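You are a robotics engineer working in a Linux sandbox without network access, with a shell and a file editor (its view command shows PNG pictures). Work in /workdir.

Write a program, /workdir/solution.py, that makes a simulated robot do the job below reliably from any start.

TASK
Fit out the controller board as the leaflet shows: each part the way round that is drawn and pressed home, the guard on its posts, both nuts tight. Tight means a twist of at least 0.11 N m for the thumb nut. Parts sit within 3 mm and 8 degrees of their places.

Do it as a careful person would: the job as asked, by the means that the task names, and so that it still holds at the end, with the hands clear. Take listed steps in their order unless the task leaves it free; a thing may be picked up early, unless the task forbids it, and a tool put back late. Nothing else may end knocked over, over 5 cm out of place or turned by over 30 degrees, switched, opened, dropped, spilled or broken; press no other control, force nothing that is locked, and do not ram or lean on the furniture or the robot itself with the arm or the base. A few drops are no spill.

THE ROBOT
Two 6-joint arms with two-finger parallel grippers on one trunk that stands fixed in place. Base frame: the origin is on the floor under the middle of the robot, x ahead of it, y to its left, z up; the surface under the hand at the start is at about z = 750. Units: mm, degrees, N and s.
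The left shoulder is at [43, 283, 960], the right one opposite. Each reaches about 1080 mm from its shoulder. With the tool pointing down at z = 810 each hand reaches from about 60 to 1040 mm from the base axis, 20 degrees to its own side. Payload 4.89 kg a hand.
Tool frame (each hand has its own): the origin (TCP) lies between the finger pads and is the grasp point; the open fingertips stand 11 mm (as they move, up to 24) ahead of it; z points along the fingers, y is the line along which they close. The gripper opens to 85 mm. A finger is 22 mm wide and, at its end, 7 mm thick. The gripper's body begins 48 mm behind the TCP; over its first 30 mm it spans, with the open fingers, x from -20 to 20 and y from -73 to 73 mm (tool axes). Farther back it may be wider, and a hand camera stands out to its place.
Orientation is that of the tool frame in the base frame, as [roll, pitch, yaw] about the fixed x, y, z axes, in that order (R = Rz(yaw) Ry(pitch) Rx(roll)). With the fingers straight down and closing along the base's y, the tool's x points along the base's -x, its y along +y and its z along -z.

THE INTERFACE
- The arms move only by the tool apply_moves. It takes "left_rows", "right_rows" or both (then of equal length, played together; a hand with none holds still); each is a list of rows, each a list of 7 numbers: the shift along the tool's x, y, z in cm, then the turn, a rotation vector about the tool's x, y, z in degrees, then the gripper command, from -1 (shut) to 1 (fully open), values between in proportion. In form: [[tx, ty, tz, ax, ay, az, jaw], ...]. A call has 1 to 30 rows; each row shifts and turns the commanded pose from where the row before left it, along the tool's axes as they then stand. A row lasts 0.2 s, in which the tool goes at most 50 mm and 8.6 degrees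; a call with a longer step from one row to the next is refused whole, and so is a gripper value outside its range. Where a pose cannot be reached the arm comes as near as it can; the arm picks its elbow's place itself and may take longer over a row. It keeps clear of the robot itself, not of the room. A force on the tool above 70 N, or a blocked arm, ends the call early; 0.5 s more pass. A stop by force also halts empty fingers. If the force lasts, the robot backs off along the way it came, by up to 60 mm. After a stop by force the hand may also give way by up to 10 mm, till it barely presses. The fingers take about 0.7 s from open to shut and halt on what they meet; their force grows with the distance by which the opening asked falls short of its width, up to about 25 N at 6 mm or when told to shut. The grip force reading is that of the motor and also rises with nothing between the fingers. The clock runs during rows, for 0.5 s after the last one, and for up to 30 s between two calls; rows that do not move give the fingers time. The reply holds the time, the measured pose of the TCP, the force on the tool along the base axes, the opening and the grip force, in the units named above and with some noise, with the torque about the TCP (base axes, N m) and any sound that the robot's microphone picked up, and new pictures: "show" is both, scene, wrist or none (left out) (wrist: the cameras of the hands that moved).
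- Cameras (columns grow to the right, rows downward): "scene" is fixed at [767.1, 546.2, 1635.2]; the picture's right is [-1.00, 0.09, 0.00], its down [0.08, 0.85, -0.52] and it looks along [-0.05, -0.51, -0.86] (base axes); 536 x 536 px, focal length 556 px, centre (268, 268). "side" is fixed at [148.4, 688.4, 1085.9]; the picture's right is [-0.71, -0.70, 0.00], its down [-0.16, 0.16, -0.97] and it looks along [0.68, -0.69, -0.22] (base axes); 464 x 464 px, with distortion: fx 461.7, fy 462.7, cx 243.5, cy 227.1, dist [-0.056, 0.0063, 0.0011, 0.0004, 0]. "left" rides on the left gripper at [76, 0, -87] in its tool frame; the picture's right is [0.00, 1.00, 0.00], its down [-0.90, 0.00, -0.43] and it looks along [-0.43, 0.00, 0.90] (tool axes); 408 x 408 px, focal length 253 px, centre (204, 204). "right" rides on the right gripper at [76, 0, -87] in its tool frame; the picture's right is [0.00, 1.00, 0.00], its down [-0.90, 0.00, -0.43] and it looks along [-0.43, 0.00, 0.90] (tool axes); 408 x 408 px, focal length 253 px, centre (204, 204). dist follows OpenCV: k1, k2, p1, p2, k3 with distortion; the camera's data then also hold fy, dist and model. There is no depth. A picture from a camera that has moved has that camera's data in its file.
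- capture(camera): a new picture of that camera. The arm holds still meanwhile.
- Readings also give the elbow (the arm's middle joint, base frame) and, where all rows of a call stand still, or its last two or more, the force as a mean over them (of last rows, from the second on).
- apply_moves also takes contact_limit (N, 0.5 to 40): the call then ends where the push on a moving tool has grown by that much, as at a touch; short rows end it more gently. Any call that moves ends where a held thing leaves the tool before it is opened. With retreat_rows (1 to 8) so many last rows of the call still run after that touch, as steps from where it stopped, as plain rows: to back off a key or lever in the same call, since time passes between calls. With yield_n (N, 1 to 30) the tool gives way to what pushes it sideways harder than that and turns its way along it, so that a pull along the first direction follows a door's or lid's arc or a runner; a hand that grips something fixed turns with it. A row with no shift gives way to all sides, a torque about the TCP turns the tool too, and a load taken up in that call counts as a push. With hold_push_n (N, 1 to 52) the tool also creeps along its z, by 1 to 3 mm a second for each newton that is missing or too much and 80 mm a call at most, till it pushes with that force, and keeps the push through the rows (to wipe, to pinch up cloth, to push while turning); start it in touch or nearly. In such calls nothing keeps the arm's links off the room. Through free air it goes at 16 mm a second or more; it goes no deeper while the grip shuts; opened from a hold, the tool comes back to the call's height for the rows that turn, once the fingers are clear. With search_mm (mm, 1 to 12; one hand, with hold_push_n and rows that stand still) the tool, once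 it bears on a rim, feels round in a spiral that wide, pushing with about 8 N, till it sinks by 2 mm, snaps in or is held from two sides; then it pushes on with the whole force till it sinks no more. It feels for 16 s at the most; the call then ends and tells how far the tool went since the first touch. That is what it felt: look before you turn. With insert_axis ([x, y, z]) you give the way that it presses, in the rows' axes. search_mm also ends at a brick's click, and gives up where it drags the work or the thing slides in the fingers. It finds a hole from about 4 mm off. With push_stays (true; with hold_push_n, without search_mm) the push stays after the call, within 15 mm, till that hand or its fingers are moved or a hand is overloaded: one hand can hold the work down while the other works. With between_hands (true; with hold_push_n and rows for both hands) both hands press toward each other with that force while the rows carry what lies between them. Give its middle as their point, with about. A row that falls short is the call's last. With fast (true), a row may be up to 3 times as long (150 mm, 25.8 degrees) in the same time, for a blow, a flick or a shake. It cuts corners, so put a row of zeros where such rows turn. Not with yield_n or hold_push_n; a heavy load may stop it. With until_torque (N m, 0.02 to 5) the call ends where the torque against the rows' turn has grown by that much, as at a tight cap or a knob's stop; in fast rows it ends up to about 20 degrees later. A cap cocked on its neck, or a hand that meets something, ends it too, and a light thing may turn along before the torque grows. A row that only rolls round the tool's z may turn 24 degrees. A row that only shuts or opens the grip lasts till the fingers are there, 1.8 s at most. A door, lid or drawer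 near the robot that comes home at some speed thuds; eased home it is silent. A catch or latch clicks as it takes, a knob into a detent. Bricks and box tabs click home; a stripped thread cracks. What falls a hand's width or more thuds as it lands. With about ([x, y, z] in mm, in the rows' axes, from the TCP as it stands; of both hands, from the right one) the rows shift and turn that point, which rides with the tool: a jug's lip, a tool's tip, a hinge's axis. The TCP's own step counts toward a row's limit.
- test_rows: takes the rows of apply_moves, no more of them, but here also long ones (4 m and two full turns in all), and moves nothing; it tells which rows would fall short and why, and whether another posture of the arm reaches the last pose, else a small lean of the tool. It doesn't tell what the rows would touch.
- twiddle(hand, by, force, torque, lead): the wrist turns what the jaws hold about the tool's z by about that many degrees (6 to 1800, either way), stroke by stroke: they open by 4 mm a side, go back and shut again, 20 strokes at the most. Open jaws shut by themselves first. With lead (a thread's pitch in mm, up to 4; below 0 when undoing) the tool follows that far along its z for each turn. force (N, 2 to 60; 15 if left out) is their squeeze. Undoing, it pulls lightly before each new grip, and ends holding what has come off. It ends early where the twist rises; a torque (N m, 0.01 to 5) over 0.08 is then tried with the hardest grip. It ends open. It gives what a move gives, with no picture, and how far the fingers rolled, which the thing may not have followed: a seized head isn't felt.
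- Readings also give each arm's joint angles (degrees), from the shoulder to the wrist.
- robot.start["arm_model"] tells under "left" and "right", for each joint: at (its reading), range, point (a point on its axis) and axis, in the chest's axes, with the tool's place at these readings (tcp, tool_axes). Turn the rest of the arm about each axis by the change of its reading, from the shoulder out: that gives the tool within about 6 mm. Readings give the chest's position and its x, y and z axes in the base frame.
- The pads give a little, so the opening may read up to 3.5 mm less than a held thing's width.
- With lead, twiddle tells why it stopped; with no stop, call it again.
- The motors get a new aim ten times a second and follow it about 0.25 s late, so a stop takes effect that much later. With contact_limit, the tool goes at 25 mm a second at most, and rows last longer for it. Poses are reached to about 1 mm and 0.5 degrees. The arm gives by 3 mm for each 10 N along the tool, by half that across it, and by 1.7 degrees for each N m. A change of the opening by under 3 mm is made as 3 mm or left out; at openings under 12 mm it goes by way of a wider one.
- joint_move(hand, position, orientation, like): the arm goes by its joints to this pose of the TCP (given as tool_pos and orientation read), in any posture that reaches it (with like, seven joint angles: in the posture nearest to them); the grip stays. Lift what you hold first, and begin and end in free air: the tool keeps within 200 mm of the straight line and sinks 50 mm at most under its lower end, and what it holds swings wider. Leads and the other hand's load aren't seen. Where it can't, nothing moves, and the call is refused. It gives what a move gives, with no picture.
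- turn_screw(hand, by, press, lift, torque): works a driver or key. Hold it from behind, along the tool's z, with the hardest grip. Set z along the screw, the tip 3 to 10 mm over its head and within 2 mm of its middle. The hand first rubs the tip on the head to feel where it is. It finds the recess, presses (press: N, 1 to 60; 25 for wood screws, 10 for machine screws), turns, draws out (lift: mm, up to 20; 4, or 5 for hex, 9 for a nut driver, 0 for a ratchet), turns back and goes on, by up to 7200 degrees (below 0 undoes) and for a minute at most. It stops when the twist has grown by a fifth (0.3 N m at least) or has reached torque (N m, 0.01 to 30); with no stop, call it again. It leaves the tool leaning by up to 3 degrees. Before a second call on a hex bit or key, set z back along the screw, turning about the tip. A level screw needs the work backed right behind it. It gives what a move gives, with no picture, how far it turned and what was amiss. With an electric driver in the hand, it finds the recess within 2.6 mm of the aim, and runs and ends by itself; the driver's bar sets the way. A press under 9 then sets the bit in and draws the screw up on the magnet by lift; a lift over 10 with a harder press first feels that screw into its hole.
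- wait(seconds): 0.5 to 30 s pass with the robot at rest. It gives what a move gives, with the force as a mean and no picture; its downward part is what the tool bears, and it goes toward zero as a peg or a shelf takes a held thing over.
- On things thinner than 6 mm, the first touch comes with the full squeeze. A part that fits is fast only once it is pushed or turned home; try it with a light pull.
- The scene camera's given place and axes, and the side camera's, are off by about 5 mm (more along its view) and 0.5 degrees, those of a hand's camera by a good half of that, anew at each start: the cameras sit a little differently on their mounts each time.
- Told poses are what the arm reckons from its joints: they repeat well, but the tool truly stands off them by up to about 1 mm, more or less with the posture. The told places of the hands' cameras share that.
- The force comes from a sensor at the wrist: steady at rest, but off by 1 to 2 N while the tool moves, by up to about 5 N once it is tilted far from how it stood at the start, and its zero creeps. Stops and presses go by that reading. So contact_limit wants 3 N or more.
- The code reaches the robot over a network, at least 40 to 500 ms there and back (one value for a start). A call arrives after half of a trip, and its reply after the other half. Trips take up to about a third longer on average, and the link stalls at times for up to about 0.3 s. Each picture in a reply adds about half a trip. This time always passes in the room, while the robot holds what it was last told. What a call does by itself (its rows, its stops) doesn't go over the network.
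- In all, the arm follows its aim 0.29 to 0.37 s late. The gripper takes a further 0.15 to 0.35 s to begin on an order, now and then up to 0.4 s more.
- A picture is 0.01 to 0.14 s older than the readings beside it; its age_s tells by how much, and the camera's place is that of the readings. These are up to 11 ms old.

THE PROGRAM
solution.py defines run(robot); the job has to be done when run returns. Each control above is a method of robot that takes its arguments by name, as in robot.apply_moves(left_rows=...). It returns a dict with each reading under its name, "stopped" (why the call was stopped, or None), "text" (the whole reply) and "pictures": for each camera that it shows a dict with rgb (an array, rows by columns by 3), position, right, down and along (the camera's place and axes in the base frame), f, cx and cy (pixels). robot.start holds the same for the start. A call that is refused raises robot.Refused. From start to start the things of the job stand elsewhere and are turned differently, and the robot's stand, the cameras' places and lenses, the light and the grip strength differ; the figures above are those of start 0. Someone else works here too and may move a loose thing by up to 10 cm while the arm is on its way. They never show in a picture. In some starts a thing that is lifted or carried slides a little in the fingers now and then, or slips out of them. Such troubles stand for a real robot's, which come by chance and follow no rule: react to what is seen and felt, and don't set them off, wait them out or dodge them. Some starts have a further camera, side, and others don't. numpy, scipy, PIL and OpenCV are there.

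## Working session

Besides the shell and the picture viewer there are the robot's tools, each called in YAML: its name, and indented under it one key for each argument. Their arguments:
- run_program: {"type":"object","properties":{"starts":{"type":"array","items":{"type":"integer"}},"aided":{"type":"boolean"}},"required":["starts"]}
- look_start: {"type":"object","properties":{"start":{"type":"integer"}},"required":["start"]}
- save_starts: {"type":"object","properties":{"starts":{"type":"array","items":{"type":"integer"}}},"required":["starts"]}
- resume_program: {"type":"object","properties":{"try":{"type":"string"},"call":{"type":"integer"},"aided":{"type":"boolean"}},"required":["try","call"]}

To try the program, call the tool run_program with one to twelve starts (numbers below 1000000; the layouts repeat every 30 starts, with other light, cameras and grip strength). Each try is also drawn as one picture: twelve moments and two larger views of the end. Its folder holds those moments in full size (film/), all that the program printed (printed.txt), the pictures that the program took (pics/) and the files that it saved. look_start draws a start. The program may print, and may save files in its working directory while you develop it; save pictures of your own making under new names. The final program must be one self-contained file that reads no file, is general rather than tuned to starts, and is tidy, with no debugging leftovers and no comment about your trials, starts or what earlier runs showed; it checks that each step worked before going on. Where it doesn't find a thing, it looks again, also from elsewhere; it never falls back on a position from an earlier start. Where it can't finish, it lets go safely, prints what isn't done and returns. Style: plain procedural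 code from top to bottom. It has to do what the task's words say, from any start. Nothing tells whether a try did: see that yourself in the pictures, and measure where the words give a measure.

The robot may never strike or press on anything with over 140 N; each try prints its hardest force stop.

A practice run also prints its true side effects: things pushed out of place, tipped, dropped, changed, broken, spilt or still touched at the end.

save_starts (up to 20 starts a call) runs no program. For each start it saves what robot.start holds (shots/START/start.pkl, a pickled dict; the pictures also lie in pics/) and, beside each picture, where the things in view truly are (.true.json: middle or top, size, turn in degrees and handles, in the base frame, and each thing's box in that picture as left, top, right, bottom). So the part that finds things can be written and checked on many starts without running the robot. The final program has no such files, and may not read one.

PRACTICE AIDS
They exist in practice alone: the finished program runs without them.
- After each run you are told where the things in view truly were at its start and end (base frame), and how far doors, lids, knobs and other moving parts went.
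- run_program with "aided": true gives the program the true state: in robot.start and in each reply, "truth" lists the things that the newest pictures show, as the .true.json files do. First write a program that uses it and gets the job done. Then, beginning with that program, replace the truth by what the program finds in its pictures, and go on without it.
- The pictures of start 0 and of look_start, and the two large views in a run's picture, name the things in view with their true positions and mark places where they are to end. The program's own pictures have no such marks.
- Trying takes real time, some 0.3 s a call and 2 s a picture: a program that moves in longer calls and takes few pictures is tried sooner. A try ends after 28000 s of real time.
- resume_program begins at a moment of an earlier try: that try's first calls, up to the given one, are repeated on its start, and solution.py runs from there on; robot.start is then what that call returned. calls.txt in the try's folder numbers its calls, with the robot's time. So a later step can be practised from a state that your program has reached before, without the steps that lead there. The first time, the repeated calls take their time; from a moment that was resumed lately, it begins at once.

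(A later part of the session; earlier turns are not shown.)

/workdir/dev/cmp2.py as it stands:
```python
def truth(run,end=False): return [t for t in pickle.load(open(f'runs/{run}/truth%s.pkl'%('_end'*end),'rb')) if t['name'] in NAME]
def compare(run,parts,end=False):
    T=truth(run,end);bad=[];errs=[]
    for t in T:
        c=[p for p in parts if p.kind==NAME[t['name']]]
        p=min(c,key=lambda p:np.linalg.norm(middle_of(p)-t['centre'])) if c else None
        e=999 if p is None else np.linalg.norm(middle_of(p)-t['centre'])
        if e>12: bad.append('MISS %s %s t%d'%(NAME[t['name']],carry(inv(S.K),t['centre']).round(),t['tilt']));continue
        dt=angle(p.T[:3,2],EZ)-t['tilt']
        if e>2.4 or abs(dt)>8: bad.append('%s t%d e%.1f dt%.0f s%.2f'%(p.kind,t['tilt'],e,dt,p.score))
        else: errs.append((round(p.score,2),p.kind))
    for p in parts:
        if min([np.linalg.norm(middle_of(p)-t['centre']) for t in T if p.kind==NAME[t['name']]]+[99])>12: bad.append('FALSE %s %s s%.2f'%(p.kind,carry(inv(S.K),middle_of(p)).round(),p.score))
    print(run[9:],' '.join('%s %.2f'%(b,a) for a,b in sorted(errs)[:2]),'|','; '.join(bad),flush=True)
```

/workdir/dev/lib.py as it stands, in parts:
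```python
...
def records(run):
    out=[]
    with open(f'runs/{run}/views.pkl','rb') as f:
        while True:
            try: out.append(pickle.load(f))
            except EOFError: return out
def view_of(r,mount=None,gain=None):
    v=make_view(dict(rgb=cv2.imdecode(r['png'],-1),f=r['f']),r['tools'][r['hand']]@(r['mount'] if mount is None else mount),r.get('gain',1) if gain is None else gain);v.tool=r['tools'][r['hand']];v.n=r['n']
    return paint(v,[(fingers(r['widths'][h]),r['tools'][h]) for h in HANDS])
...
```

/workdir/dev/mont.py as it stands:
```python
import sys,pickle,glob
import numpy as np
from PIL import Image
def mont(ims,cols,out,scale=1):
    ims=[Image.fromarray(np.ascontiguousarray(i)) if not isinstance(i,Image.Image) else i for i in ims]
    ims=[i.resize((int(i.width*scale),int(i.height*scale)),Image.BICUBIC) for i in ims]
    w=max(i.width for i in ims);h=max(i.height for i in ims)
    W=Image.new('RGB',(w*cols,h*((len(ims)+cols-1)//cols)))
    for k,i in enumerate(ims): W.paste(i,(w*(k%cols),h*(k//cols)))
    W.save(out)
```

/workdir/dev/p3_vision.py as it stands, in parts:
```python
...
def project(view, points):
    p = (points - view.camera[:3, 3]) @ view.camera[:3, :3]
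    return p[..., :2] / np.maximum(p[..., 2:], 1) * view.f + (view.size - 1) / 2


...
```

run_program:
  starts: [60,62,63,65,67,68,69,70,71,72,73,74]
  aided: true

```text
start 60: the program ran to its end; ended at 1763 s after 596 calls; force stops 0; side effects: none; picture: runs/017_start60/film.png
truly, at the start (base frame, mm): driver guard middle [815.0, -175.0, 768.0], turned 0.0 degrees; processor module middle [714.0, 240.0, 761.0], turned -64.0 degrees; display module middle [700.0, 300.0, 760.0], turned 61.0 degrees; driver module middle [717.0, -29.0, 761.0], turned 35.0 degrees; driver module middle [751.0, 324.0, 761.0], turned 137.0 degrees; driver module middle [829.0, 372.0, 764.0], turned 24.0 degrees; terminal plug middle [885.0, 370.0, 760.0], turned -6.0 degrees; terminal plug middle [711.0, 345.0, 760.0], turned -155.0 degrees; terminal plug middle [767.0, 371.0, 760.0], turned -121.0 degrees; red fuse middle [886.0, -125.0, 757.0], turned 28.0 degrees; blue fuse middle [794.0, -126.0, 757.0], turned 20.0 degrees; relay middle [864.0, -45.0, 762.0], turned -127.0 degrees; relay middle [888.0, -229.0, 760.0], turned 86.0 degrees; speed knob middle [835.0, -130.0, 762.0], turned 116.0 degrees; thumb nut middle [809.0, 244.0, 760.0], turned -47.0 degrees; thumb nut middle [723.0, 156.0, 760.0], turned -15.0 degrees
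truly, at the end (base frame, mm): driver guard middle [826.0, 129.0, 800.0], turned 90.0 degrees; processor module middle [780.0, 173.0, 777.0], turned -90.0 degrees; display module middle [781.0, 113.0, 777.0], turned -90.0 degrees; driver module middle [827.0, 89.0, 782.0], turned -90.0 degrees; driver module middle [827.0, 129.0, 782.0], turned -90.0 degrees; driver module middle [826.0, 169.0, 782.0], turned -90.0 degrees; terminal plug middle [871.0, 89.0, 780.0], turned -90.0 degrees; terminal plug middle [871.0, 129.0, 780.0], turned -89.0 degrees; terminal plug middle [870.0, 169.0, 781.0], turned -90.0 degrees; red fuse middle [781.0, 73.0, 779.0], turned 90.0 degrees; blue fuse middle [781.0, 46.0, 779.0], turned 90.0 degrees; relay middle [826.0, 15.0, 785.0], turned -90.0 degrees; relay middle [867.0, 15.0, 786.0], turned -90.0 degrees; speed knob middle [781.0, 9.0, 784.0], turned 88.0 degrees; thumb nut middle [826.0, 201.0, 808.0], turned 5.0 degrees; thumb nut middle [827.0, 57.0, 808.0], turned -46.0 degrees
failed []

start 62: the program ran to its end; ended at 2232 s after 704 calls; force stops 0; side effects: none; picture: runs/017_start62/film.png
truly, at the start (base frame, mm): driver guard middle [765.0, -225.0, 768.0], turned 0.0 degrees; processor module middle [778.0, 381.0, 760.0], turned 115.0 degrees; display module middle [647.0, 291.0, 759.0], turned -142.0 degrees; driver module middle [850.0, 283.0, 760.0], turned 3.0 degrees; driver module middle [666.0, 194.0, 761.0], turned -170.0 degrees; driver module middle [646.0, 375.0, 759.0], turned 156.0 degrees; terminal plug middle [648.0, 246.0, 760.0], turned -67.0 degrees; terminal plug middle [862.0, 369.0, 758.0], turned -113.0 degrees; terminal plug middle [699.0, 357.0, 760.0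], turned 80.0 degrees; red fuse middle [834.0, -191.0, 757.0], turned 21.0 degrees; blue fuse middle [770.0, -184.0, 757.0], turned -8.0 degrees; relay middle [836.0, -266.0, 762.0], turned -47.0 degrees; relay middle [653.0, -257.0, 762.0], turned -152.0 degrees; speed knob middle [672.0, -35.0, 762.0], turned -90.0 degrees; thumb nut middle [705.0, 203.0, 760.0], turned 115.0 degrees; thumb nut middle [642.0, 118.0, 756.0], turned 154.0 degrees
truly, at the end (base frame, mm): driver guard middle [778.0, 79.0, 800.0], turned 90.0 degrees; processor module middle [732.0, 123.0, 777.0], turned -90.0 degrees; display module middle [732.0, 63.0, 778.0], turned -90.0 degrees; driver module middle [778.0, 39.0, 782.0], turned -90.0 degrees; driver module middle [778.0, 79.0, 782.0], turned -90.0 degrees; driver module middle [778.0, 119.0, 782.0], turned -90.0 degrees; terminal plug middle [822.0, 39.0, 780.0], turned 90.0 degrees; terminal plug middle [822.0, 79.0, 781.0], turned -90.0 degrees; terminal plug middle [822.0, 119.0, 780.0], turned -90.0 degrees; red fuse middle [867.0, -161.0, 753.0], turned -166.0 degrees; blue fuse middle [732.0, -4.0, 779.0], turned -90.0 degrees; relay middle [777.0, -35.0, 786.0], turned -90.0 degrees; relay middle [818.0, -35.0, 786.0], turned -90.0 degrees; speed knob middle [732.0, -41.0, 784.0], turned -82.0 degrees; thumb nut middle [778.0, 151.0, 808.0], turned 145.0 degrees; thumb nut middle [778.0, 7.0, 808.0], turned 138.0 degrees
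failed ['red fuse']

start 63: the program ran to its end; ended at 2077 s after 649 calls; force stops 0; side effects: none; picture: runs/017_start63/film.png
truly, at the start (base frame, mm): driver guard middle [665.0, -325.0, 768.0], turned 0.0 degrees; processor module middle [682.0, 307.0, 757.0], turned 5.0 degrees; display module middle [542.0, 125.0, 758.0], turned 93.0 degrees; driver module middle [588.0, 99.0, 761.0], turned 122.0 degrees; driver module middle [605.0, 177.0, 761.0], turned 157.0 degrees; driver module middle [580.0, 261.0, 761.0], turned -44.0 degrees; terminal plug middle [672.0, 214.0, 760.0], turned 37.0 degrees; terminal plug middle [630.0, 211.0, 760.0], turned 27.0 degrees; terminal plug middle [533.0, 208.0, 756.0], turned 65.0 degrees; red fuse middle [560.0, -357.0, 757.0], turned 85.0 degrees; blue fuse middle [671.0, -283.0, 757.0], turned -2.0 degrees; relay middle [563.0, -125.0, 762.0], turned 111.0 degrees; relay middle [548.0, -38.0, 762.0], turned 116.0 degrees; speed knob middle [679.0, 119.0, 762.0], turned 90.0 degrees; thumb nut middle [745.0, 185.0, 760.0], turned 69.0 degrees; thumb nut middle [544.0, 23.0, 758.0], turned 104.0 degrees
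truly, at the end (base frame, mm): driver guard middle [677.0, -22.0, 800.0], turned 90.0 degrees; processor module middle [631.0, 22.0, 777.0], turned -90.0 degrees; display module middle [632.0, -38.0, 777.0], turned -90.0 degrees; driver module middle [677.0, -21.0, 782.0], turned -90.0 degrees; driver module middle [678.0, -61.0, 782.0], turned -90.0 degrees; driver module middle [677.0, 19.0, 782.0], turned -90.0 degrees; terminal plug middle [721.0, 19.0, 780.0], turned -90.0 degrees; terminal plug middle [721.0, -21.0, 780.0], turned -90.0 degrees; terminal plug middle [722.0, -61.0, 780.0], turned -90.0 degrees; red fuse middle [632.0, -78.0, 779.0], turned -90.0 degrees; blue fuse middle [632.0, -105.0, 779.0], turned 90.0 degrees; relay middle [718.0, -135.0, 786.0], turned -89.0 degrees; relay middle [677.0, -135.0, 786.0], turned -90.0 degrees; speed knob middle [632.0, -142.0, 784.0], turned 74.0 degrees; thumb nut middle [677.0, 51.0, 808.0], turned 23.0 degrees; thumb nut middle [678.0, -93.0, 808.0], turned 62.0 degrees
failed []

start 65: the program ran to its end; ended at 1974 s after 694 calls; force stops 0; side effects: none; picture: runs/017_start65/film.png
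truly, at the start (base frame, mm): driver guard middle [665.0, -225.0, 768.0], turned 0.0 degrees; processor module middle [592.0, 240.0, 766.0], turned 0.0 degrees; display module middle [754.0, 318.0, 759.0], turned 152.0 degrees; driver module middle [680.0, 307.0, 761.0], turned -179.0 degrees; driver module middle [650.0, 371.0, 761.0], turned 135.0 degrees; driver module middle [697.0, 378.0, 760.0], turned 148.0 degrees; terminal plug middle [684.0, 259.0, 760.0], turned 96.0 degrees; terminal plug middle [709.0, 194.0, 760.0], turned -124.0 degrees; terminal plug middle [642.0, 306.0, 760.0], turned -68.0 degrees; red fuse middle [575.0, 114.0, 757.0], turned -11.0 degrees; blue fuse middle [666.0, -184.0, 757.0], turned -5.0 degrees; relay middle [547.0, -159.0, 761.0], turned -60.0 degrees; relay middle [602.0, -270.0, 762.0], turned 127.0 degrees; speed knob middle [552.0, 165.0, 762.0], turned -176.0 degrees; thumb nut middle [546.0, 329.0, 759.0], turned 23.0 degrees; thumb nut middle [555.0, -21.0, 760.0], turned -56.0 degrees
truly, at the end (base frame, mm): driver guard middle [676.0, 78.0, 800.0], turned 90.0 degrees; processor module middle [630.0, 121.0, 777.0], turned -90.0 degrees; display module middle [630.0, 61.0, 777.0], turned -90.0 degrees; driver module middle [676.0, 117.0, 782.0], turned -90.0 degrees; driver module middle [676.0, 37.0, 782.0], turned -90.0 degrees; driver module middle [677.0, 77.0, 782.0], turned -90.0 degrees; terminal plug middle [720.0, 117.0, 780.0], turned 90.0 degrees; terminal plug middle [720.0, 77.0, 780.0], turned -90.0 degrees; terminal plug middle [720.0, 37.0, 780.0], turned 90.0 degrees; red fuse middle [630.0, 21.0, 779.0], turned 90.0 degrees; blue fuse middle [630.0, -6.0, 779.0], turned -90.0 degrees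; relay middle [675.0, -37.0, 785.0], turned -90.0 degrees; relay middle [716.0, -37.0, 785.0], turned -90.0 degrees; speed knob middle [630.0, -43.0, 784.0], turned 179.0 degrees; thumb nut middle [676.0, 149.0, 808.0], turned -8.0 degrees; thumb nut middle [676.0, 5.0, 808.0], turned 63.0 degrees
failed []

start 67: the program ran to its end; ended at 2449 s after 728 calls; force stops 0; side effects: none; picture: runs/017_start67/film.png
truly, at the start (base frame, mm): driver guard middle [865.0, -325.0, 768.0], turned 0.0 degrees; processor module middle [792.0, 140.0, 766.0], turned 0.0 degrees; display module middle [819.0, 230.0, 762.0], turned 119.0 degrees; driver module middle [854.0, 125.0, 771.0], turned -90.0 degrees; driver module middle [961.0, 270.0, 757.0], turned -43.0 degrees; driver module middle [778.0, 258.0, 761.0], turned 85.0 degrees; terminal plug middle [948.0, 162.0, 760.0], turned -4.0 degrees; terminal plug middle [757.0, 184.0, 760.0], turned -92.0 degrees; terminal plug middle [936.0, 92.0, 760.0], turned -163.0 degrees; red fuse middle [879.0, -231.0, 757.0], turned -22.0 degrees; blue fuse middle [828.0, -212.0, 757.0], turned -23.0 degrees; relay middle [898.0, -279.0, 762.0], turned -112.0 degrees; relay middle [769.0, 97.0, 762.0], turned 8.0 degrees; speed knob middle [781.0, -201.0, 762.0], turned -25.0 degrees; thumb nut middle [937.0, 256.0, 760.0], turned -158.0 degrees; thumb nut middle [741.0, -158.0, 756.0], turned -91.0 degrees
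truly, at the end (base frame, mm): driver guard middle [878.0, -23.0, 800.0], turned 89.0 degrees; processor module middle [832.0, 21.0, 777.0], turned -90.0 degrees; display module middle [832.0, -38.0, 777.0], turned -90.0 degrees; driver module middle [878.0, -23.0, 782.0], turned -90.0 degrees; driver module middle [878.0, -63.0, 782.0], turned -90.0 degrees; driver module middle [878.0, 17.0, 782.0], turned -90.0 degrees; terminal plug middle [922.0, -23.0, 781.0], turned -90.0 degrees; terminal plug middle [922.0, 17.0, 781.0], turned -91.0 degrees; terminal plug middle [986.0, 126.0, 756.0], turned 130.0 degrees; red fuse middle [832.0, -78.0, 779.0], turned -90.0 degrees; blue fuse middle [832.0, -105.0, 779.0], turned 90.0 degrees; relay middle [918.0, -137.0, 786.0], turned -90.0 degrees; relay middle [877.0, -137.0, 785.0], turned -90.0 degrees; speed knob middle [831.0, -142.0, 784.0], turned 42.0 degrees; thumb nut middle [878.0, 49.0, 808.0], turned 151.0 degrees; thumb nut middle [878.0, -95.0, 808.0], turned -132.0 degrees
failed ['plug']

start 68: the program ran to its end; ended at 1828 s after 593 calls; force stops 0; side effects: none; picture: runs/017_start68/film.png
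truly, at the start (base frame, mm): driver guard middle [865.0, -275.0, 768.0], turned 0.0 degrees; processor module middle [808.0, 226.0, 763.0], turned 65.0 degrees; display module middle [959.0, 308.0, 759.0], turned -17.0 degrees; driver module middle [814.0, 285.0, 761.0], turned -95.0 degrees; driver module middle [893.0, 299.0, 761.0], turned -113.0 degrees; driver module middle [854.0, 285.0, 771.0], turned -90.0 degrees; terminal plug middle [768.0, -32.0, 760.0], turned 75.0 degrees; terminal plug middle [974.0, 201.0, 756.0], turned -91.0 degrees; terminal plug middle [902.0, 255.0, 760.0], turned -77.0 degrees; red fuse middle [858.0, -198.0, 757.0], turned 30.0 degrees; blue fuse middle [767.0, -318.0, 757.0], turned -80.0 degrees; relay middle [815.0, -213.0, 762.0], turned -178.0 degrees; relay middle [926.0, -227.0, 762.0], turned -48.0 degrees; speed knob middle [745.0, -88.0, 761.0], turned 132.0 degrees; thumb nut middle [740.0, 8.0, 756.0], turned -167.0 degrees; thumb nut middle [760.0, -168.0, 760.0], turned 72.0 degrees
truly, at the end (base frame, mm): driver guard middle [876.0, 29.0, 800.0], turned 90.0 degrees; processor module middle [830.0, 72.0, 777.0], turned -90.0 degrees; display module middle [831.0, 12.0, 777.0], turned -90.0 degrees; driver module middle [877.0, 28.0, 782.0], turned -90.0 degrees; driver module middle [876.0, 68.0, 782.0], turned -90.0 degrees; driver module middle [877.0, -12.0, 782.0], turned -90.0 degrees; terminal plug middle [921.0, 28.0, 781.0], turned -90.0 degrees; terminal plug middle [920.0, -12.0, 781.0], turned -90.0 degrees; terminal plug middle [920.0, 68.0, 780.0], turned -90.0 degrees; red fuse middle [831.0, -28.0, 779.0], turned -90.0 degrees; blue fuse middle [831.0, -55.0, 779.0], turned 90.0 degrees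; relay middle [876.0, -86.0, 786.0], turned -90.0 degrees; relay middle [917.0, -86.0, 786.0], turned -90.0 degrees; speed knob middle [830.0, -92.0, 784.0], turned 120.0 degrees; thumb nut middle [876.0, -44.0, 808.0], turned 169.0 degrees; thumb nut middle [876.0, 100.0, 808.0], turned 79.0 degrees
failed []

start 69: the program ran to its end; ended at 2086 s after 643 calls; force stops 0; side effects: none; picture: runs/017_start69/film.png
truly, at the start (base frame, mm): driver guard middle [765.0, -225.0, 768.0], turned 0.0 degrees; processor module middle [647.0, -29.0, 761.0], turned 14.0 degrees; display module middle [656.0, 337.0, 759.0], turned -172.0 degrees; driver module middle [817.0, 358.0, 761.0], turned -177.0 degrees; driver module middle [707.0, 364.0, 761.0], turned -89.0 degrees; driver module middle [711.0, 273.0, 761.0], turned 58.0 degrees; terminal plug middle [664.0, 11.0, 760.0], turned -46.0 degrees; terminal plug middle [860.0, 374.0, 756.0], turned 108.0 degrees; terminal plug middle [861.0, 265.0, 758.0], turned 140.0 degrees; red fuse middle [848.0, -273.0, 754.0], turned -25.0 degrees; blue fuse middle [680.0, -154.0, 757.0], turned 21.0 degrees; relay middle [641.0, -90.0, 760.0], turned -32.0 degrees; relay middle [698.0, -91.0, 762.0], turned 169.0 degrees; speed knob middle [668.0, 66.0, 762.0], turned 140.0 degrees; thumb nut middle [660.0, 287.0, 760.0], turned 175.0 degrees; thumb nut middle [656.0, 178.0, 760.0], turned -48.0 degrees
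truly, at the end (base frame, mm): driver guard middle [778.0, 79.0, 800.0], turned 90.0 degrees; processor module middle [732.0, 123.0, 778.0], turned -90.0 degrees; display module middle [732.0, 63.0, 777.0], turned -90.0 degrees; driver module middle [778.0, 79.0, 782.0], turned -90.0 degrees; driver module middle [778.0, 119.0, 782.0], turned -90.0 degrees; driver module middle [778.0, 39.0, 782.0], turned -90.0 degrees; terminal plug middle [822.0, 119.0, 780.0], turned -90.0 degrees; terminal plug middle [822.0, 79.0, 781.0], turned -90.0 degrees; terminal plug middle [822.0, 39.0, 780.0], turned -90.0 degrees; red fuse middle [732.0, 23.0, 779.0], turned 90.0 degrees; blue fuse middle [732.0, -4.0, 779.0], turned -90.0 degrees; relay middle [777.0, -35.0, 786.0], turned -90.0 degrees; relay middle [818.0, -35.0, 785.0], turned -90.0 degrees; speed knob middle [732.0, -41.0, 784.0], turned 149.0 degrees; thumb nut middle [778.0, 151.0, 808.0], turned 145.0 degrees; thumb nut middle [778.0, 7.0, 808.0], turned -82.0 degrees
failed []

start 70: the program ran to its end; ended at 1908 s after 595 calls; force stops 0; side effects: none; picture: runs/017_start70/film.png
truly, at the start (base frame, mm): driver guard middle [815.0, -325.0, 768.0], turned 0.0 degrees; processor module middle [665.0, 147.0, 757.0], turned 112.0 degrees; display module middle [704.0, 256.0, 759.0], turned 143.0 degrees; driver module middle [741.0, 109.0, 761.0], turned -94.0 degrees; driver module middle [824.0, 216.0, 765.0], turned -14.0 degrees; driver module middle [812.0, 284.0, 758.0], turned 97.0 degrees; terminal plug middle [852.0, 281.0, 756.0], turned 90.0 degrees; terminal plug middle [706.0, -14.0, 760.0], turned 133.0 degrees; terminal plug middle [864.0, 235.0, 769.0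], turned -90.0 degrees; red fuse middle [791.0, -362.0, 757.0], turned -7.0 degrees; blue fuse middle [718.0, -103.0, 757.0], turned -12.0 degrees; relay middle [781.0, -436.0, 758.0], turned 79.0 degrees; relay middle [779.0, -254.0, 762.0], turned -98.0 degrees; speed knob middle [848.0, -282.0, 762.0], turned 30.0 degrees; thumb nut middle [691.0, 88.0, 756.0], turned 174.0 degrees; thumb nut middle [728.0, -191.0, 760.0], turned 6.0 degrees
truly, at the end (base frame, mm): driver guard middle [826.0, -21.0, 800.0], turned 90.0 degrees; processor module middle [781.0, 22.0, 778.0], turned -90.0 degrees; display module middle [781.0, -38.0, 777.0], turned -90.0 degrees; driver module middle [827.0, -62.0, 782.0], turned -90.0 degrees; driver module middle [827.0, -22.0, 782.0], turned -90.0 degrees; driver module middle [827.0, 18.0, 782.0], turned -90.0 degrees; terminal plug middle [871.0, 18.0, 780.0], turned -90.0 degrees; terminal plug middle [871.0, -22.0, 780.0], turned -90.0 degrees; terminal plug middle [871.0, -62.0, 780.0], turned -90.0 degrees; red fuse middle [781.0, -78.0, 779.0], turned -90.0 degrees; blue fuse middle [780.0, -105.0, 779.0], turned -90.0 degrees; relay middle [867.0, -136.0, 786.0], turned -90.0 degrees; relay middle [826.0, -136.0, 785.0], turned -89.0 degrees; speed knob middle [781.0, -142.0, 784.0], turned 81.0 degrees; thumb nut middle [827.0, -94.0, 808.0], turned 125.0 degrees; thumb nut middle [827.0, 50.0, 808.0], turned -20.0 degrees
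failed []

start 71: the program ran to its end; ended at 1825 s after 605 calls; force stops 0; side effects: none; picture: runs/017_start71/film.png
truly, at the start (base frame, mm): driver guard middle [715.0, -225.0, 768.0], turned 0.0 degrees; processor module middle [813.0, 368.0, 759.0], turned 53.0 degrees; display module middle [590.0, 330.0, 759.0], turned -152.0 degrees; driver module middle [578.0, 209.0, 762.0], turned -111.0 degrees; driver module middle [745.0, 302.0, 761.0], turned 137.0 degrees; driver module middle [661.0, 295.0, 761.0], turned -139.0 degrees; terminal plug middle [642.0, 373.0, 759.0], turned -140.0 degrees; terminal plug middle [611.0, 2.0, 760.0], turned -25.0 degrees; terminal plug middle [764.0, 335.0, 769.0], turned -90.0 degrees; red fuse middle [592.0, 88.0, 755.0], turned -180.0 degrees; blue fuse middle [613.0, -75.0, 757.0], turned -8.0 degrees; relay middle [748.0, -96.0, 762.0], turned -97.0 degrees; relay middle [675.0, -285.0, 760.0], turned 127.0 degrees; speed knob middle [641.0, 211.0, 762.0], turned -53.0 degrees; thumb nut middle [807.0, 281.0, 756.0], turned -7.0 degrees; thumb nut middle [618.0, 137.0, 760.0], turned -65.0 degrees
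truly, at the end (base frame, mm): driver guard middle [727.0, 78.0, 800.0], turned 90.0 degrees; processor module middle [681.0, 122.0, 777.0], turned -90.0 degrees; display module middle [681.0, 62.0, 777.0], turned -90.0 degrees; driver module middle [727.0, 38.0, 782.0], turned -90.0 degrees; driver module middle [727.0, 118.0, 782.0], turned -90.0 degrees; driver module middle [727.0, 78.0, 782.0], turned -90.0 degrees; terminal plug middle [771.0, 118.0, 780.0], turned -90.0 degrees; terminal plug middle [771.0, 38.0, 780.0], turned -90.0 degrees; terminal plug middle [771.0, 78.0, 780.0], turned -90.0 degrees; red fuse middle [681.0, 22.0, 779.0], turned -90.0 degrees; blue fuse middle [681.0, -5.0, 779.0], turned 90.0 degrees; relay middle [726.0, -36.0, 785.0], turned -89.0 degrees; relay middle [767.0, -36.0, 786.0], turned -90.0 degrees; speed knob middle [681.0, -42.0, 784.0], turned -115.0 degrees; thumb nut middle [727.0, 150.0, 808.0], turned -173.0 degrees; thumb nut middle [727.0, 6.0, 808.0], turned -109.0 degrees
failed []

start 72: the program ran to its end; ended at 1915 s after 603 calls; force stops 0; side effects: none; picture: runs/017_start72/film.png
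truly, at the start (base frame, mm): driver guard middle [715.0, -125.0, 768.0], turned 0.0 degrees; processor module middle [587.0, 270.0, 759.0], turned 158.0 degrees; display module middle [646.0, 378.0, 761.0], turned 170.0 degrees; driver module middle [680.0, 300.0, 761.0], turned 144.0 degrees; driver module middle [787.0, 398.0, 761.0], turned -77.0 degrees; driver module middle [782.0, 305.0, 761.0], turned -126.0 degrees; terminal plug middle [617.0, 477.0, 758.0], turned -64.0 degrees; terminal plug middle [751.0, 455.0, 760.0], turned -140.0 degrees; terminal plug middle [804.0, 474.0, 758.0], turned -125.0 degrees; red fuse middle [603.0, -15.0, 757.0], turned -180.0 degrees; blue fuse middle [777.0, -165.0, 757.0], turned -106.0 degrees; relay middle [606.0, -91.0, 762.0], turned -78.0 degrees; relay middle [687.0, -82.0, 762.0], turned 101.0 degrees; speed knob middle [619.0, 158.0, 762.0], turned 73.0 degrees; thumb nut middle [595.0, 337.0, 758.0], turned -95.0 degrees; thumb nut middle [641.0, 308.0, 760.0], turned 156.0 degrees
truly, at the end (base frame, mm): driver guard middle [726.0, 178.0, 800.0], turned -90.0 degrees; processor module middle [681.0, 223.0, 777.0], turned -90.0 degrees; display module middle [681.0, 163.0, 777.0], turned -90.0 degrees; driver module middle [727.0, 139.0, 782.0], turned -90.0 degrees; driver module middle [727.0, 219.0, 782.0], turned -90.0 degrees; driver module middle [727.0, 179.0, 782.0], turned -89.0 degrees; terminal plug middle [771.0, 219.0, 780.0], turned -91.0 degrees; terminal plug middle [771.0, 179.0, 780.0], turned -90.0 degrees; terminal plug middle [771.0, 139.0, 780.0], turned -90.0 degrees; red fuse middle [681.0, 123.0, 779.0], turned -90.0 degrees; blue fuse middle [681.0, 96.0, 779.0], turned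 90.0 degrees; relay middle [726.0, 65.0, 786.0], turned -90.0 degrees; relay middle [767.0, 65.0, 786.0], turned -91.0 degrees; speed knob middle [681.0, 59.0, 784.0], turned 69.0 degrees; thumb nut middle [727.0, 107.0, 808.0], turned -132.0 degrees; thumb nut middle [727.0, 251.0, 808.0], turned 49.0 degrees
failed []

start 73: the program ran to its end; ended at 1580 s after 550 calls; force stops 0; side effects: none; picture: runs/017_start73/film.png
truly, at the start (base frame, mm): driver guard middle [665.0, -125.0, 768.0], turned 0.0 degrees; processor module middle [559.0, 77.0, 761.0], turned 32.0 degrees; display module middle [680.0, 463.0, 761.0], turned 170.0 degrees; driver module middle [732.0, 3.0, 761.0], turned -2.0 degrees; driver module middle [730.0, 471.0, 761.0], turned 134.0 degrees; driver module middle [679.0, 381.0, 761.0], turned -173.0 degrees; terminal plug middle [637.0, 403.0, 760.0], turned -146.0 degrees; terminal plug middle [570.0, 464.0, 760.0], turned 149.0 degrees; terminal plug middle [758.0, 412.0, 759.0], turned 44.0 degrees; red fuse middle [712.0, -73.0, 757.0], turned 13.0 degrees; blue fuse middle [543.0, -170.0, 755.0], turned -169.0 degrees; relay middle [666.0, -78.0, 762.0], turned -101.0 degrees; relay middle [664.0, -178.0, 761.0], turned -46.0 degrees; speed knob middle [562.0, 301.0, 762.0], turned -24.0 degrees; thumb nut middle [545.0, 169.0, 758.0], turned -77.0 degrees; thumb nut middle [596.0, 7.0, 760.0], turned 83.0 degrees
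truly, at the end (base frame, mm): driver guard middle [677.0, 179.0, 800.0], turned 90.0 degrees; processor module middle [631.0, 223.0, 777.0], turned -90.0 degrees; display module middle [631.0, 163.0, 777.0], turned -90.0 degrees; driver module middle [677.0, 139.0, 782.0], turned -90.0 degrees; driver module middle [677.0, 179.0, 782.0], turned -90.0 degrees; driver module middle [677.0, 219.0, 782.0], turned -90.0 degrees; terminal plug middle [721.0, 179.0, 780.0], turned -90.0 degrees; terminal plug middle [721.0, 139.0, 781.0], turned -90.0 degrees; terminal plug middle [721.0, 219.0, 780.0], turned -90.0 degrees; red fuse middle [631.0, 123.0, 779.0], turned -90.0 degrees; blue fuse middle [631.0, 96.0, 779.0], turned -90.0 degrees; relay middle [717.0, 65.0, 785.0], turned -90.0 degrees; relay middle [676.0, 65.0, 785.0], turned -90.0 degrees; speed knob middle [631.0, 59.0, 784.0], turned -132.0 degrees; thumb nut middle [677.0, 107.0, 808.0], turned -134.0 degrees; thumb nut middle [677.0, 251.0, 808.0], turned 138.0 degrees
failed []

start 74: the program ran to its end; ended at 1711 s after 614 calls; force stops 0; side effects: none; picture: runs/017_start74/film.png
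truly, at the start (base frame, mm): driver guard middle [765.0, -275.0, 768.0], turned 0.0 degrees; processor module middle [788.0, 160.0, 763.0], turned -49.0 degrees; display module middle [639.0, 247.0, 757.0], turned -63.0 degrees; driver module middle [692.0, 223.0, 761.0], turned -54.0 degrees; driver module middle [631.0, 192.0, 757.0], turned -64.0 degrees; driver module middle [840.0, 224.0, 761.0], turned -106.0 degrees; terminal plug middle [776.0, 328.0, 759.0], turned 155.0 degrees; terminal plug middle [836.0, 279.0, 760.0], turned -14.0 degrees; terminal plug middle [658.0, 152.0, 760.0], turned -156.0 degrees; red fuse middle [660.0, -44.0, 757.0], turned 20.0 degrees; blue fuse middle [789.0, -164.0, 757.0], turned 16.0 degrees; relay middle [725.0, -226.0, 762.0], turned 104.0 degrees; relay middle [762.0, -326.0, 761.0], turned 54.0 degrees; speed knob middle [787.0, -220.0, 762.0], turned 127.0 degrees; thumb nut middle [646.0, 80.0, 758.0], turned -171.0 degrees; thumb nut middle [672.0, 0.0, 760.0], turned -90.0 degrees
truly, at the end (base frame, mm): driver guard middle [777.0, 28.0, 800.0], turned 91.0 degrees; processor module middle [731.0, 72.0, 777.0], turned -90.0 degrees; display module middle [731.0, 12.0, 777.0], turned -90.0 degrees; driver module middle [777.0, 68.0, 782.0], turned -90.0 degrees; driver module middle [777.0, -12.0, 782.0], turned -89.0 degrees; driver module middle [777.0, 28.0, 782.0], turned -90.0 degrees; terminal plug middle [821.0, 68.0, 780.0], turned 90.0 degrees; terminal plug middle [821.0, -12.0, 780.0], turned 90.0 degrees; terminal plug middle [821.0, 28.0, 780.0], turned 90.0 degrees; red fuse middle [732.0, -28.0, 779.0], turned 90.0 degrees; blue fuse middle [732.0, -55.0, 779.0], turned -90.0 degrees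; relay middle [777.0, -86.0, 786.0], turned -90.0 degrees; relay middle [818.0, -86.0, 786.0], turned -89.0 degrees; speed knob middle [732.0, -92.0, 784.0], turned 156.0 degrees; thumb nut middle [777.0, -44.0, 808.0], turned 137.0 degrees; thumb nut middle [776.0, 100.0, 808.0], turned 161.0 degrees
failed []
```

```bash
cd /workdir; for r in runs/017_*; do echo "== $r"; grep -E "SETBACK|FAILED|Traceback|STAGING|NUDGE|FINISHED|UNSEEN|MISSED|TURNED" $r/log.txt | cut -c1-130 | awk '{$1="";print}' | sed 's/[-0-9.]\+//g; s/\[[^]]*\]//g' | tr -s ' ' | sort | uniq -c | sort -rn | tr '\n' ';'; echo; done
```

```text
== runs/017_start60
      1  STAGING red fuse right False ;
== runs/017_start62
      1  STAGING red fuse right True ;      1  STAGING plug right True ;      1  STAGING guard right False ;      1  SETBACK red fuse the red fuse has slipped;      1  SETBACK plug the left hand was stopped: stopped in row (left hand): the held thing left the tool; the commanded pose is;      1  FAILED red fuse;
== runs/017_start63
      1  STAGING blue fuse right False ;      1  SETBACK nut the nut does not sit right;      1  FINISHED nut ('thumb nut', , , ) wanted ;
== runs/017_start65
      3  SETBACK red fuse the fingers did not get hold of the red fuse;      1  STAGING nut left False ;      1  SETBACK plug the right hand finds no free way;      1  SETBACK nut the right hand was stopped: stopped in row (right hand): the held thing left the tool; the commanded pose is;      1  SETBACK blue fuse the fingers did not get hold of the blue fuse;      1  NUDGE red fuse right ;
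== runs/017_start67
     12  NUDGE plug left ;      1  STAGING red fuse right False ;      1  STAGING driver left False ;      1  STAGING blue fuse right False ;      1  SETBACK plug the right hand was stopped: stopped in row (right hand): the held thing left the tool; the commanded pose;      1  FAILED plug;
== runs/017_start68
      1  STAGING red fuse right False ;
== runs/017_start69
      1  STAGING red fuse right False ;      1  STAGING blue fuse right True ;      1  SETBACK driver the left hand was stopped: stopped in row (left hand): the held thing left the tool; the commanded pose;
== runs/017_start70

== runs/017_start71
      1  SETBACK red fuse the other hand cannot take the red fuse;
== runs/017_start72
      1  STAGING blue fuse right True ;
== runs/017_start73

== runs/017_start74
      1  STAGING blue fuse right True ;
```

```bash
cd /workdir; sed -n '/===== red fuse/,/===== blue/p' runs/017_start62/log.txt | cut -c1-250 | head -90
```

```text
 1058.2 ===== red fuse call 377
 1067.9 inspect red fuse right [ 836.18 -189.93  757.01] moved [-0.24  0.08  0.32] 0.8 tilt 90.0 score 1.04 0.37 ('red fuse', [836.0, -190.0, 757.0], 23.0, 90)
 1085.8 inspect guard right [ 766.91 -224.61  768.22] moved [ 0.05 -0.15 -0.16] 0.2 tilt 0.0 score 0.94 0.36 ('driver guard', [766.0, -225.0, 768.0], 0.0, 0)
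 1085.8 STAGING guard right False 30.0 10 4.6
 1092.7 glance guard [0.14 0.04 0.03] 0.0 score 1.04 0.36
 1102.3 shut 30.0 30.0 32.8 [-0.6, -0.1, -0.1]
 1111.7 put down [ 783.41 -124.73  767.06] [-0.36 -0.17  0.02] 0
 1127.6 inspect red fuse right [ 836.11 -189.85  756.65] moved [-0.14  0.16 -0.44] 0.2 tilt 90.0 score 1.08 0.38 ('red fuse', [836.0, -190.0, 757.0], 26.0, 90)
 1127.6 STAGING red fuse right True 23.0 6.5 19.9
 1141.6 glance red fuse [-0.27 -0.03 -0.13] 0.0 score 0.56 0.21
 1151.6 shut 22.3 23.0 36.8 [-1.7, 0.2, -0.5]
 1151.6       >> apply_moves stopped in row 7 (right hand): the held thing left the tool; the commanded pose is now the measured one
 1153.8 SETBACK red fuse the red fuse has slipped
 1186.1 surveyed missing 1 [('guard', [783.0, -125.0, 767.0], 0.88), ('knob', [673.0, -35.0, 762.0], 1.13), ('relay', [838.0, -265.0, 761.0], 1.03), ('nut', [706.0, 204.0, 760.0], 1.03), ('blue fuse', [772.0, -183.0, 757.0], 1.0), ('relay', [656.0, -
 1245.8 surveyed missing 1 [('guard', [783.0, -125.0, 767.0], 0.84), ('knob', [673.0, -35.0, 762.0], 1.13), ('nut', [706.0, 203.0, 760.0], 1.04), ('relay', [656.0, -257.0, 761.0], 0.97), ('blue fuse', [771.0, -183.0, 756.0], 0.97), ('nut', [644.0, 11
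 1303.4 surveyed missing 1 [('guard', [783.0, -125.0, 767.0], 0.84), ('knob', [673.0, -35.0, 762.0], 1.14), ('nut', [706.0, 203.0, 760.0], 1.02), ('relay', [656.0, -257.0, 762.0], 0.97), ('blue fuse', [771.0, -183.0, 757.0], 0.97), ('relay', [838.0, 
 1360.5 surveyed missing 1 [('guard', [783.0, -125.0, 767.0], 0.81), ('knob', [673.0, -34.0, 762.0], 1.13), ('nut', [706.0, 203.0, 760.0], 1.07), ('relay', [656.0, -257.0, 761.0], 0.97), ('relay', [838.0, -265.0, 762.0], 0.96), ('blue fuse', [771.0, 
 1360.5 FAILED red fuse
 1374.8 ===== blue fuse call 482
```

```bash
cd /workdir; awk '/===== plug/{n++} n>=2' runs/017_start67/log.txt | sed -n '1,/===== red/p' | cut -c1-250 | head -90
```

```text
  668.7 ===== plug call 242
  679.5 inspect plug left [936.94  91.97 760.33] moved [-0.54  0.07  0.2 ] 0.7 tilt 90.0 score 1.09 0.43 ('terminal plug', [937.0, 92.0, 760.0], -162.0, 90)
  679.5 plan plug left 23.0 6.5 [-0.87  0.5   0.  ] [3.08 7.46 4.5 ] 19.9
  691.6 glance plug [-0.2   0.01 -0.1 ] 0.0 score 0.93 0.33
  701.6 shut 22.8 23.0 29.0 [-1.8, -0.3, -1.0]
  718.7 other hand sees [ 0.23 -0.21  1.71] [ 1.26 -0.1   0.69] score 0.87 0.35
  718.7 take 20.0 [ 0.26  0.   -0.97] [-6.98  0.    2.99] 12.2
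  733.4 shut 20.0 20.0 29.9 [0.3, -3.4, 1.9]
  742.7       >> apply_moves stopped in row 10 (right hand): the held thing left the tool; the commanded pose is now the measured one
  745.6 SETBACK plug the right hand was stopped: stopped in row 10 (right hand): the held thing left the tool; the commanded pose is now the measured one
  780.4 surveyed missing 0 [('guard', [866.0, -326.0, 768.0], 1.0), ('blue fuse', [829.0, -213.0, 756.0], 1.05), ('relay', [899.0, -280.0, 761.0], 0.98), ('nut', [938.0, 255.0, 759.0], 0.95), ('knob', [782.0, -202.0, 761.0], 0.91), ('nut', [744.0, -1
  805.6 inspect plug left [984.6  126.95 756.67] moved [ 0.57 -0.46 -1.53] 6.3 tilt 89.5 score 0.75 0.4 ('terminal plug', [985.0, 127.0, 756.0], 130.0, 90)
  824.0 inspect plug left [948.62 161.15 760.34] moved [-0.1   0.08 -0.34] 1.0 tilt 90.0 score 0.95 0.34 ('terminal plug', [949.0, 162.0, 760.0], -4.0, 90)
  824.0 plan plug left 20.0 3.5 [-0.97  0.    0.26] [-0.08  0.   -2.48] 16.1
  836.2 glance plug [-0.02  0.02 -0.01] 0.0 score 0.85 0.28
  846.2 shut 20.0 20.0 30.5 [-1.2, -0.8, 1.5]
  859.6 other hand sees [-0.81 -0.13  0.89] [-0.17 -0.83 -0.45] score 0.96 0.42
  859.6 take 20.0 [ 0.26  0.   -0.97] [-0.55  0.    9.89] 9.3
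  872.3 shut 20.0 20.0 29.9 [1.2, -2.9, 2.5]
  884.9 glance plug [ 0.06 -0.12  0.04] 0.2 score 0.98 0.45
  889.1 homed (0, 0) [0.2  0.15 8.81] [-0.2   0.16  0.16] 20.0
  894.7       >> apply_moves heard: snap
  900.2    bear 7.1:4 6.0:5 5.5:11 3.9:12 0.3:11* 0.1:18* 0.1:11* 0.0:24*
  905.8 IN plug [0.2  0.25 0.01]
  911.4 glance plug [-0.34 -0.22 -0.16] 0.0 score 0.61 0.42
  911.4 SEATED plug ('terminal plug', [922.0, -22.0, 781.0], -90.0, 1) wanted [921.16 -22.73 779.81]
  911.4 ===== plug call 324
  923.6 inspect plug left [984.87 127.03 756.76] moved [ 0.17 -0.28 -0.09] 1.4 tilt 89.3 score 0.71 0.39 ('terminal plug', [985.0, 127.0, 756.0], 130.0, 90)
  923.6 NUDGE plug left [1. 0. 0.] 25.000000000000004 9.5
  958.5 inspect plug left [983.28 126.02 758.07] moved [-13.25  -0.97   1.39] 17.5 tilt 106.6 score 0.7 0.4 ('terminal plug', [985.0, 127.0, 756.0], 130.0, 90)
  958.5 NUDGE plug left [ 0.71 -0.71  0.  ] 25.000000000000004 59.7
  995.3 inspect plug left [984.84 124.78 758.7 ] moved [-6.76  6.74  0.43] 3.9 tilt 107.0 score 0.68 0.39 ('terminal plug', [986.0, 126.0, 756.0], 130.0, 90)
  995.3 NUDGE plug left [ 0.26 -0.97  0.  ] 25.000000000000004 80.5
 1027.5 inspect plug left [985.89 125.52 757.59] moved [-2.06 13.19 -1.09] 12.3 tilt 94.7 score 0.91 0.41 ('terminal plug', [986.0, 126.0, 756.0], 130.0, 90)
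 1027.5 NUDGE plug left [ 0.5  -0.87  0.  ] 25.000000000000004 71.8
 1060.4 inspect plug left [986.11 125.7  757.34] moved [-5.91 10.17 -0.02] 5.8 tilt 90.0 score 0.88 0.38 ('terminal plug', [986.0, 126.0, 756.0], 130.0, 90)
 1060.4 NUDGE plug left [ 0.5  -0.87  0.  ] 25.000000000000004 72.0
 1094.7 inspect plug left [986.1  125.7  756.93] moved [-5.84 10.59 -0.3 ] 6.0 tilt 95.5 score 0.93 0.43 ('terminal plug', [986.0, 126.0, 756.0], 130.0, 90)
 1094.7 NUDGE plug left [ 0.5  -0.87  0.  ] 25.000000000000004 71.9
 1129.0 inspect plug left [985.91 125.98 757.21] moved [-5.89  9.96  0.09] 6.0 tilt 90.0 score 0.88 0.38 ('terminal plug', [986.0, 126.0, 756.0], 130.0, 90)
 1129.0 NUDGE plug left [ 0.5  -0.87  0.  ] 25.000000000000004 72.1
 1157.8 inspect plug left [985.96 125.56 757.82] moved [-6.16 10.1   0.59] 5.9 tilt 94.9 score 0.92 0.43 ('terminal plug', [986.0, 126.0, 756.0], 130.0, 90)
 1157.8 NUDGE plug left [ 0.26 -0.97  0.  ] 25.000000000000004 82.2
 1192.8 inspect plug left [986.25 125.86 757.36] moved [-2.81 11.97 -0.78] 0.4 tilt 95.3 score 0.91 0.41 ('terminal plug', [986.0, 126.0, 756.0], 130.0, 90)
 1192.8 NUDGE plug left [ 0.5  -0.87  0.  ] 25.000000000000004 72.1
 1226.7 inspect plug left [985.81 125.42 757.79] moved [-6.57 10.49  0.9 ] 1.7 tilt 97.0 score 0.91 0.42 ('terminal plug', [986.0, 126.0, 756.0], 130.0, 90)
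 1226.7 NUDGE plug left [ 0.26 -0.97  0.  ] 25.000000000000004 81.6
 1262.4 inspect plug left [986.07 125.68 757.27] moved [-2.61 11.37 -0.55] 3.7 tilt 93.3 score 0.91 0.4 ('terminal plug', [986.0, 126.0, 756.0], 130.0, 90)
 1262.4 NUDGE plug left [ 0.5  -0.87  0.  ] 25.000000000000004 71.9
 1291.3 inspect plug left [986.13 125.58 757.41] moved [-6.55 10.91  0.16] 5.7 tilt 87.8 score 0.96 0.46 ('terminal plug', [986.0, 126.0, 756.0], 130.0, 90)
 1291.3 NUDGE plug left [ 0.5  -0.87  0.  ] 25.000000000000004 71.8
 1317.0 FAILED plug
 1319.9 ===== red fuse call 421
```

```bash
cd /workdir; cat dev/fv.py dev/det2.py; export OMP_NUM_THREADS=1; cat > /tmp/v1.py <<'EOF'
exec(open('dev/lib.py').read())
R=records('017_start62')
sel=[r for r in R if r['tag']=='survey' and 1190<r['time']<1246 and r['hand']=='right']
p=np.array([867,-161,753.])
ims=[]
for r in sel:
    v=view_of(r)
    im=cv2.imdecode(r['png'],-1).copy()
    u=project(v,p);cv2.circle(im,(int(u[0]),int(u[1])),18,(255,0,255),1);ims.append(im)
R=records('017_start67')
ims=ims[2:6]+[cv2.imdecode(r['png'],-1) for r in R if 912<r['time']<960][:4]
cv2.imwrite('pics/a.png',np.vstack([np.hstack(ims[i:i+4]) for i in (0,4)])[:,:,::-1])
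EOF
python /tmp/v1.py
```

```text
exec(open('dev/lib.py').read())
def fits(run):
    out=[]
    with open(f'runs/{run}/fits.pkl','rb') as f:
        while True:
            try: out.append(pickle.load(f))
            except EOFError: return out
if __name__=='__main__':
    run=sys.argv[1];t0,t1=map(float,sys.argv[2:4]);R={r['n']:r for r in records(run)};ims=[]
    half=float(sys.argv[4]) if len(sys.argv)>4 else 28
    for f in fits(run):
        if t0<=f['time']<=t1:
            for n in f['ns']:
                v=view_of(R[n]);c=carry(f['T'],S.shape[f['kind']].middle)
                a=crop(v,c,half,300);b=crop(v,c,half,300,fits=[(S.shape[f['kind']],f['T'])])
                cv2.putText(a,'%d %.0f %s %.2f'%(n,R[n]['time'],f['tag'][:12],f['score']),(2,12),0,.45,(255,255,0))
                ims.append(np.vstack([a,b]))
    mont(ims,min(len(ims),6),'pics/a.png')
exec(open('dev/lib.py').read());exec(open('dev/cmp2.py').read())
for run in sys.argv[1:]:
    run=run.replace('runs/','');load_state(run,'state');t0=time.time()
    R=[r for r in records(run) if r['tag']=='survey'][:10]
    R=[r for i,r in enumerate(R)]
    V=[with_kit(view_of(r)) for r in R]
    S.parts=detect(V,ORDER)
    for p in S.parts: p.fitted=False
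    print(len(R),round(time.time()-t0),end=' ')
    compare(run,S.parts);pickle.dump(S.parts, open(f'runs/{run}/det2.pkl', 'wb'))
```

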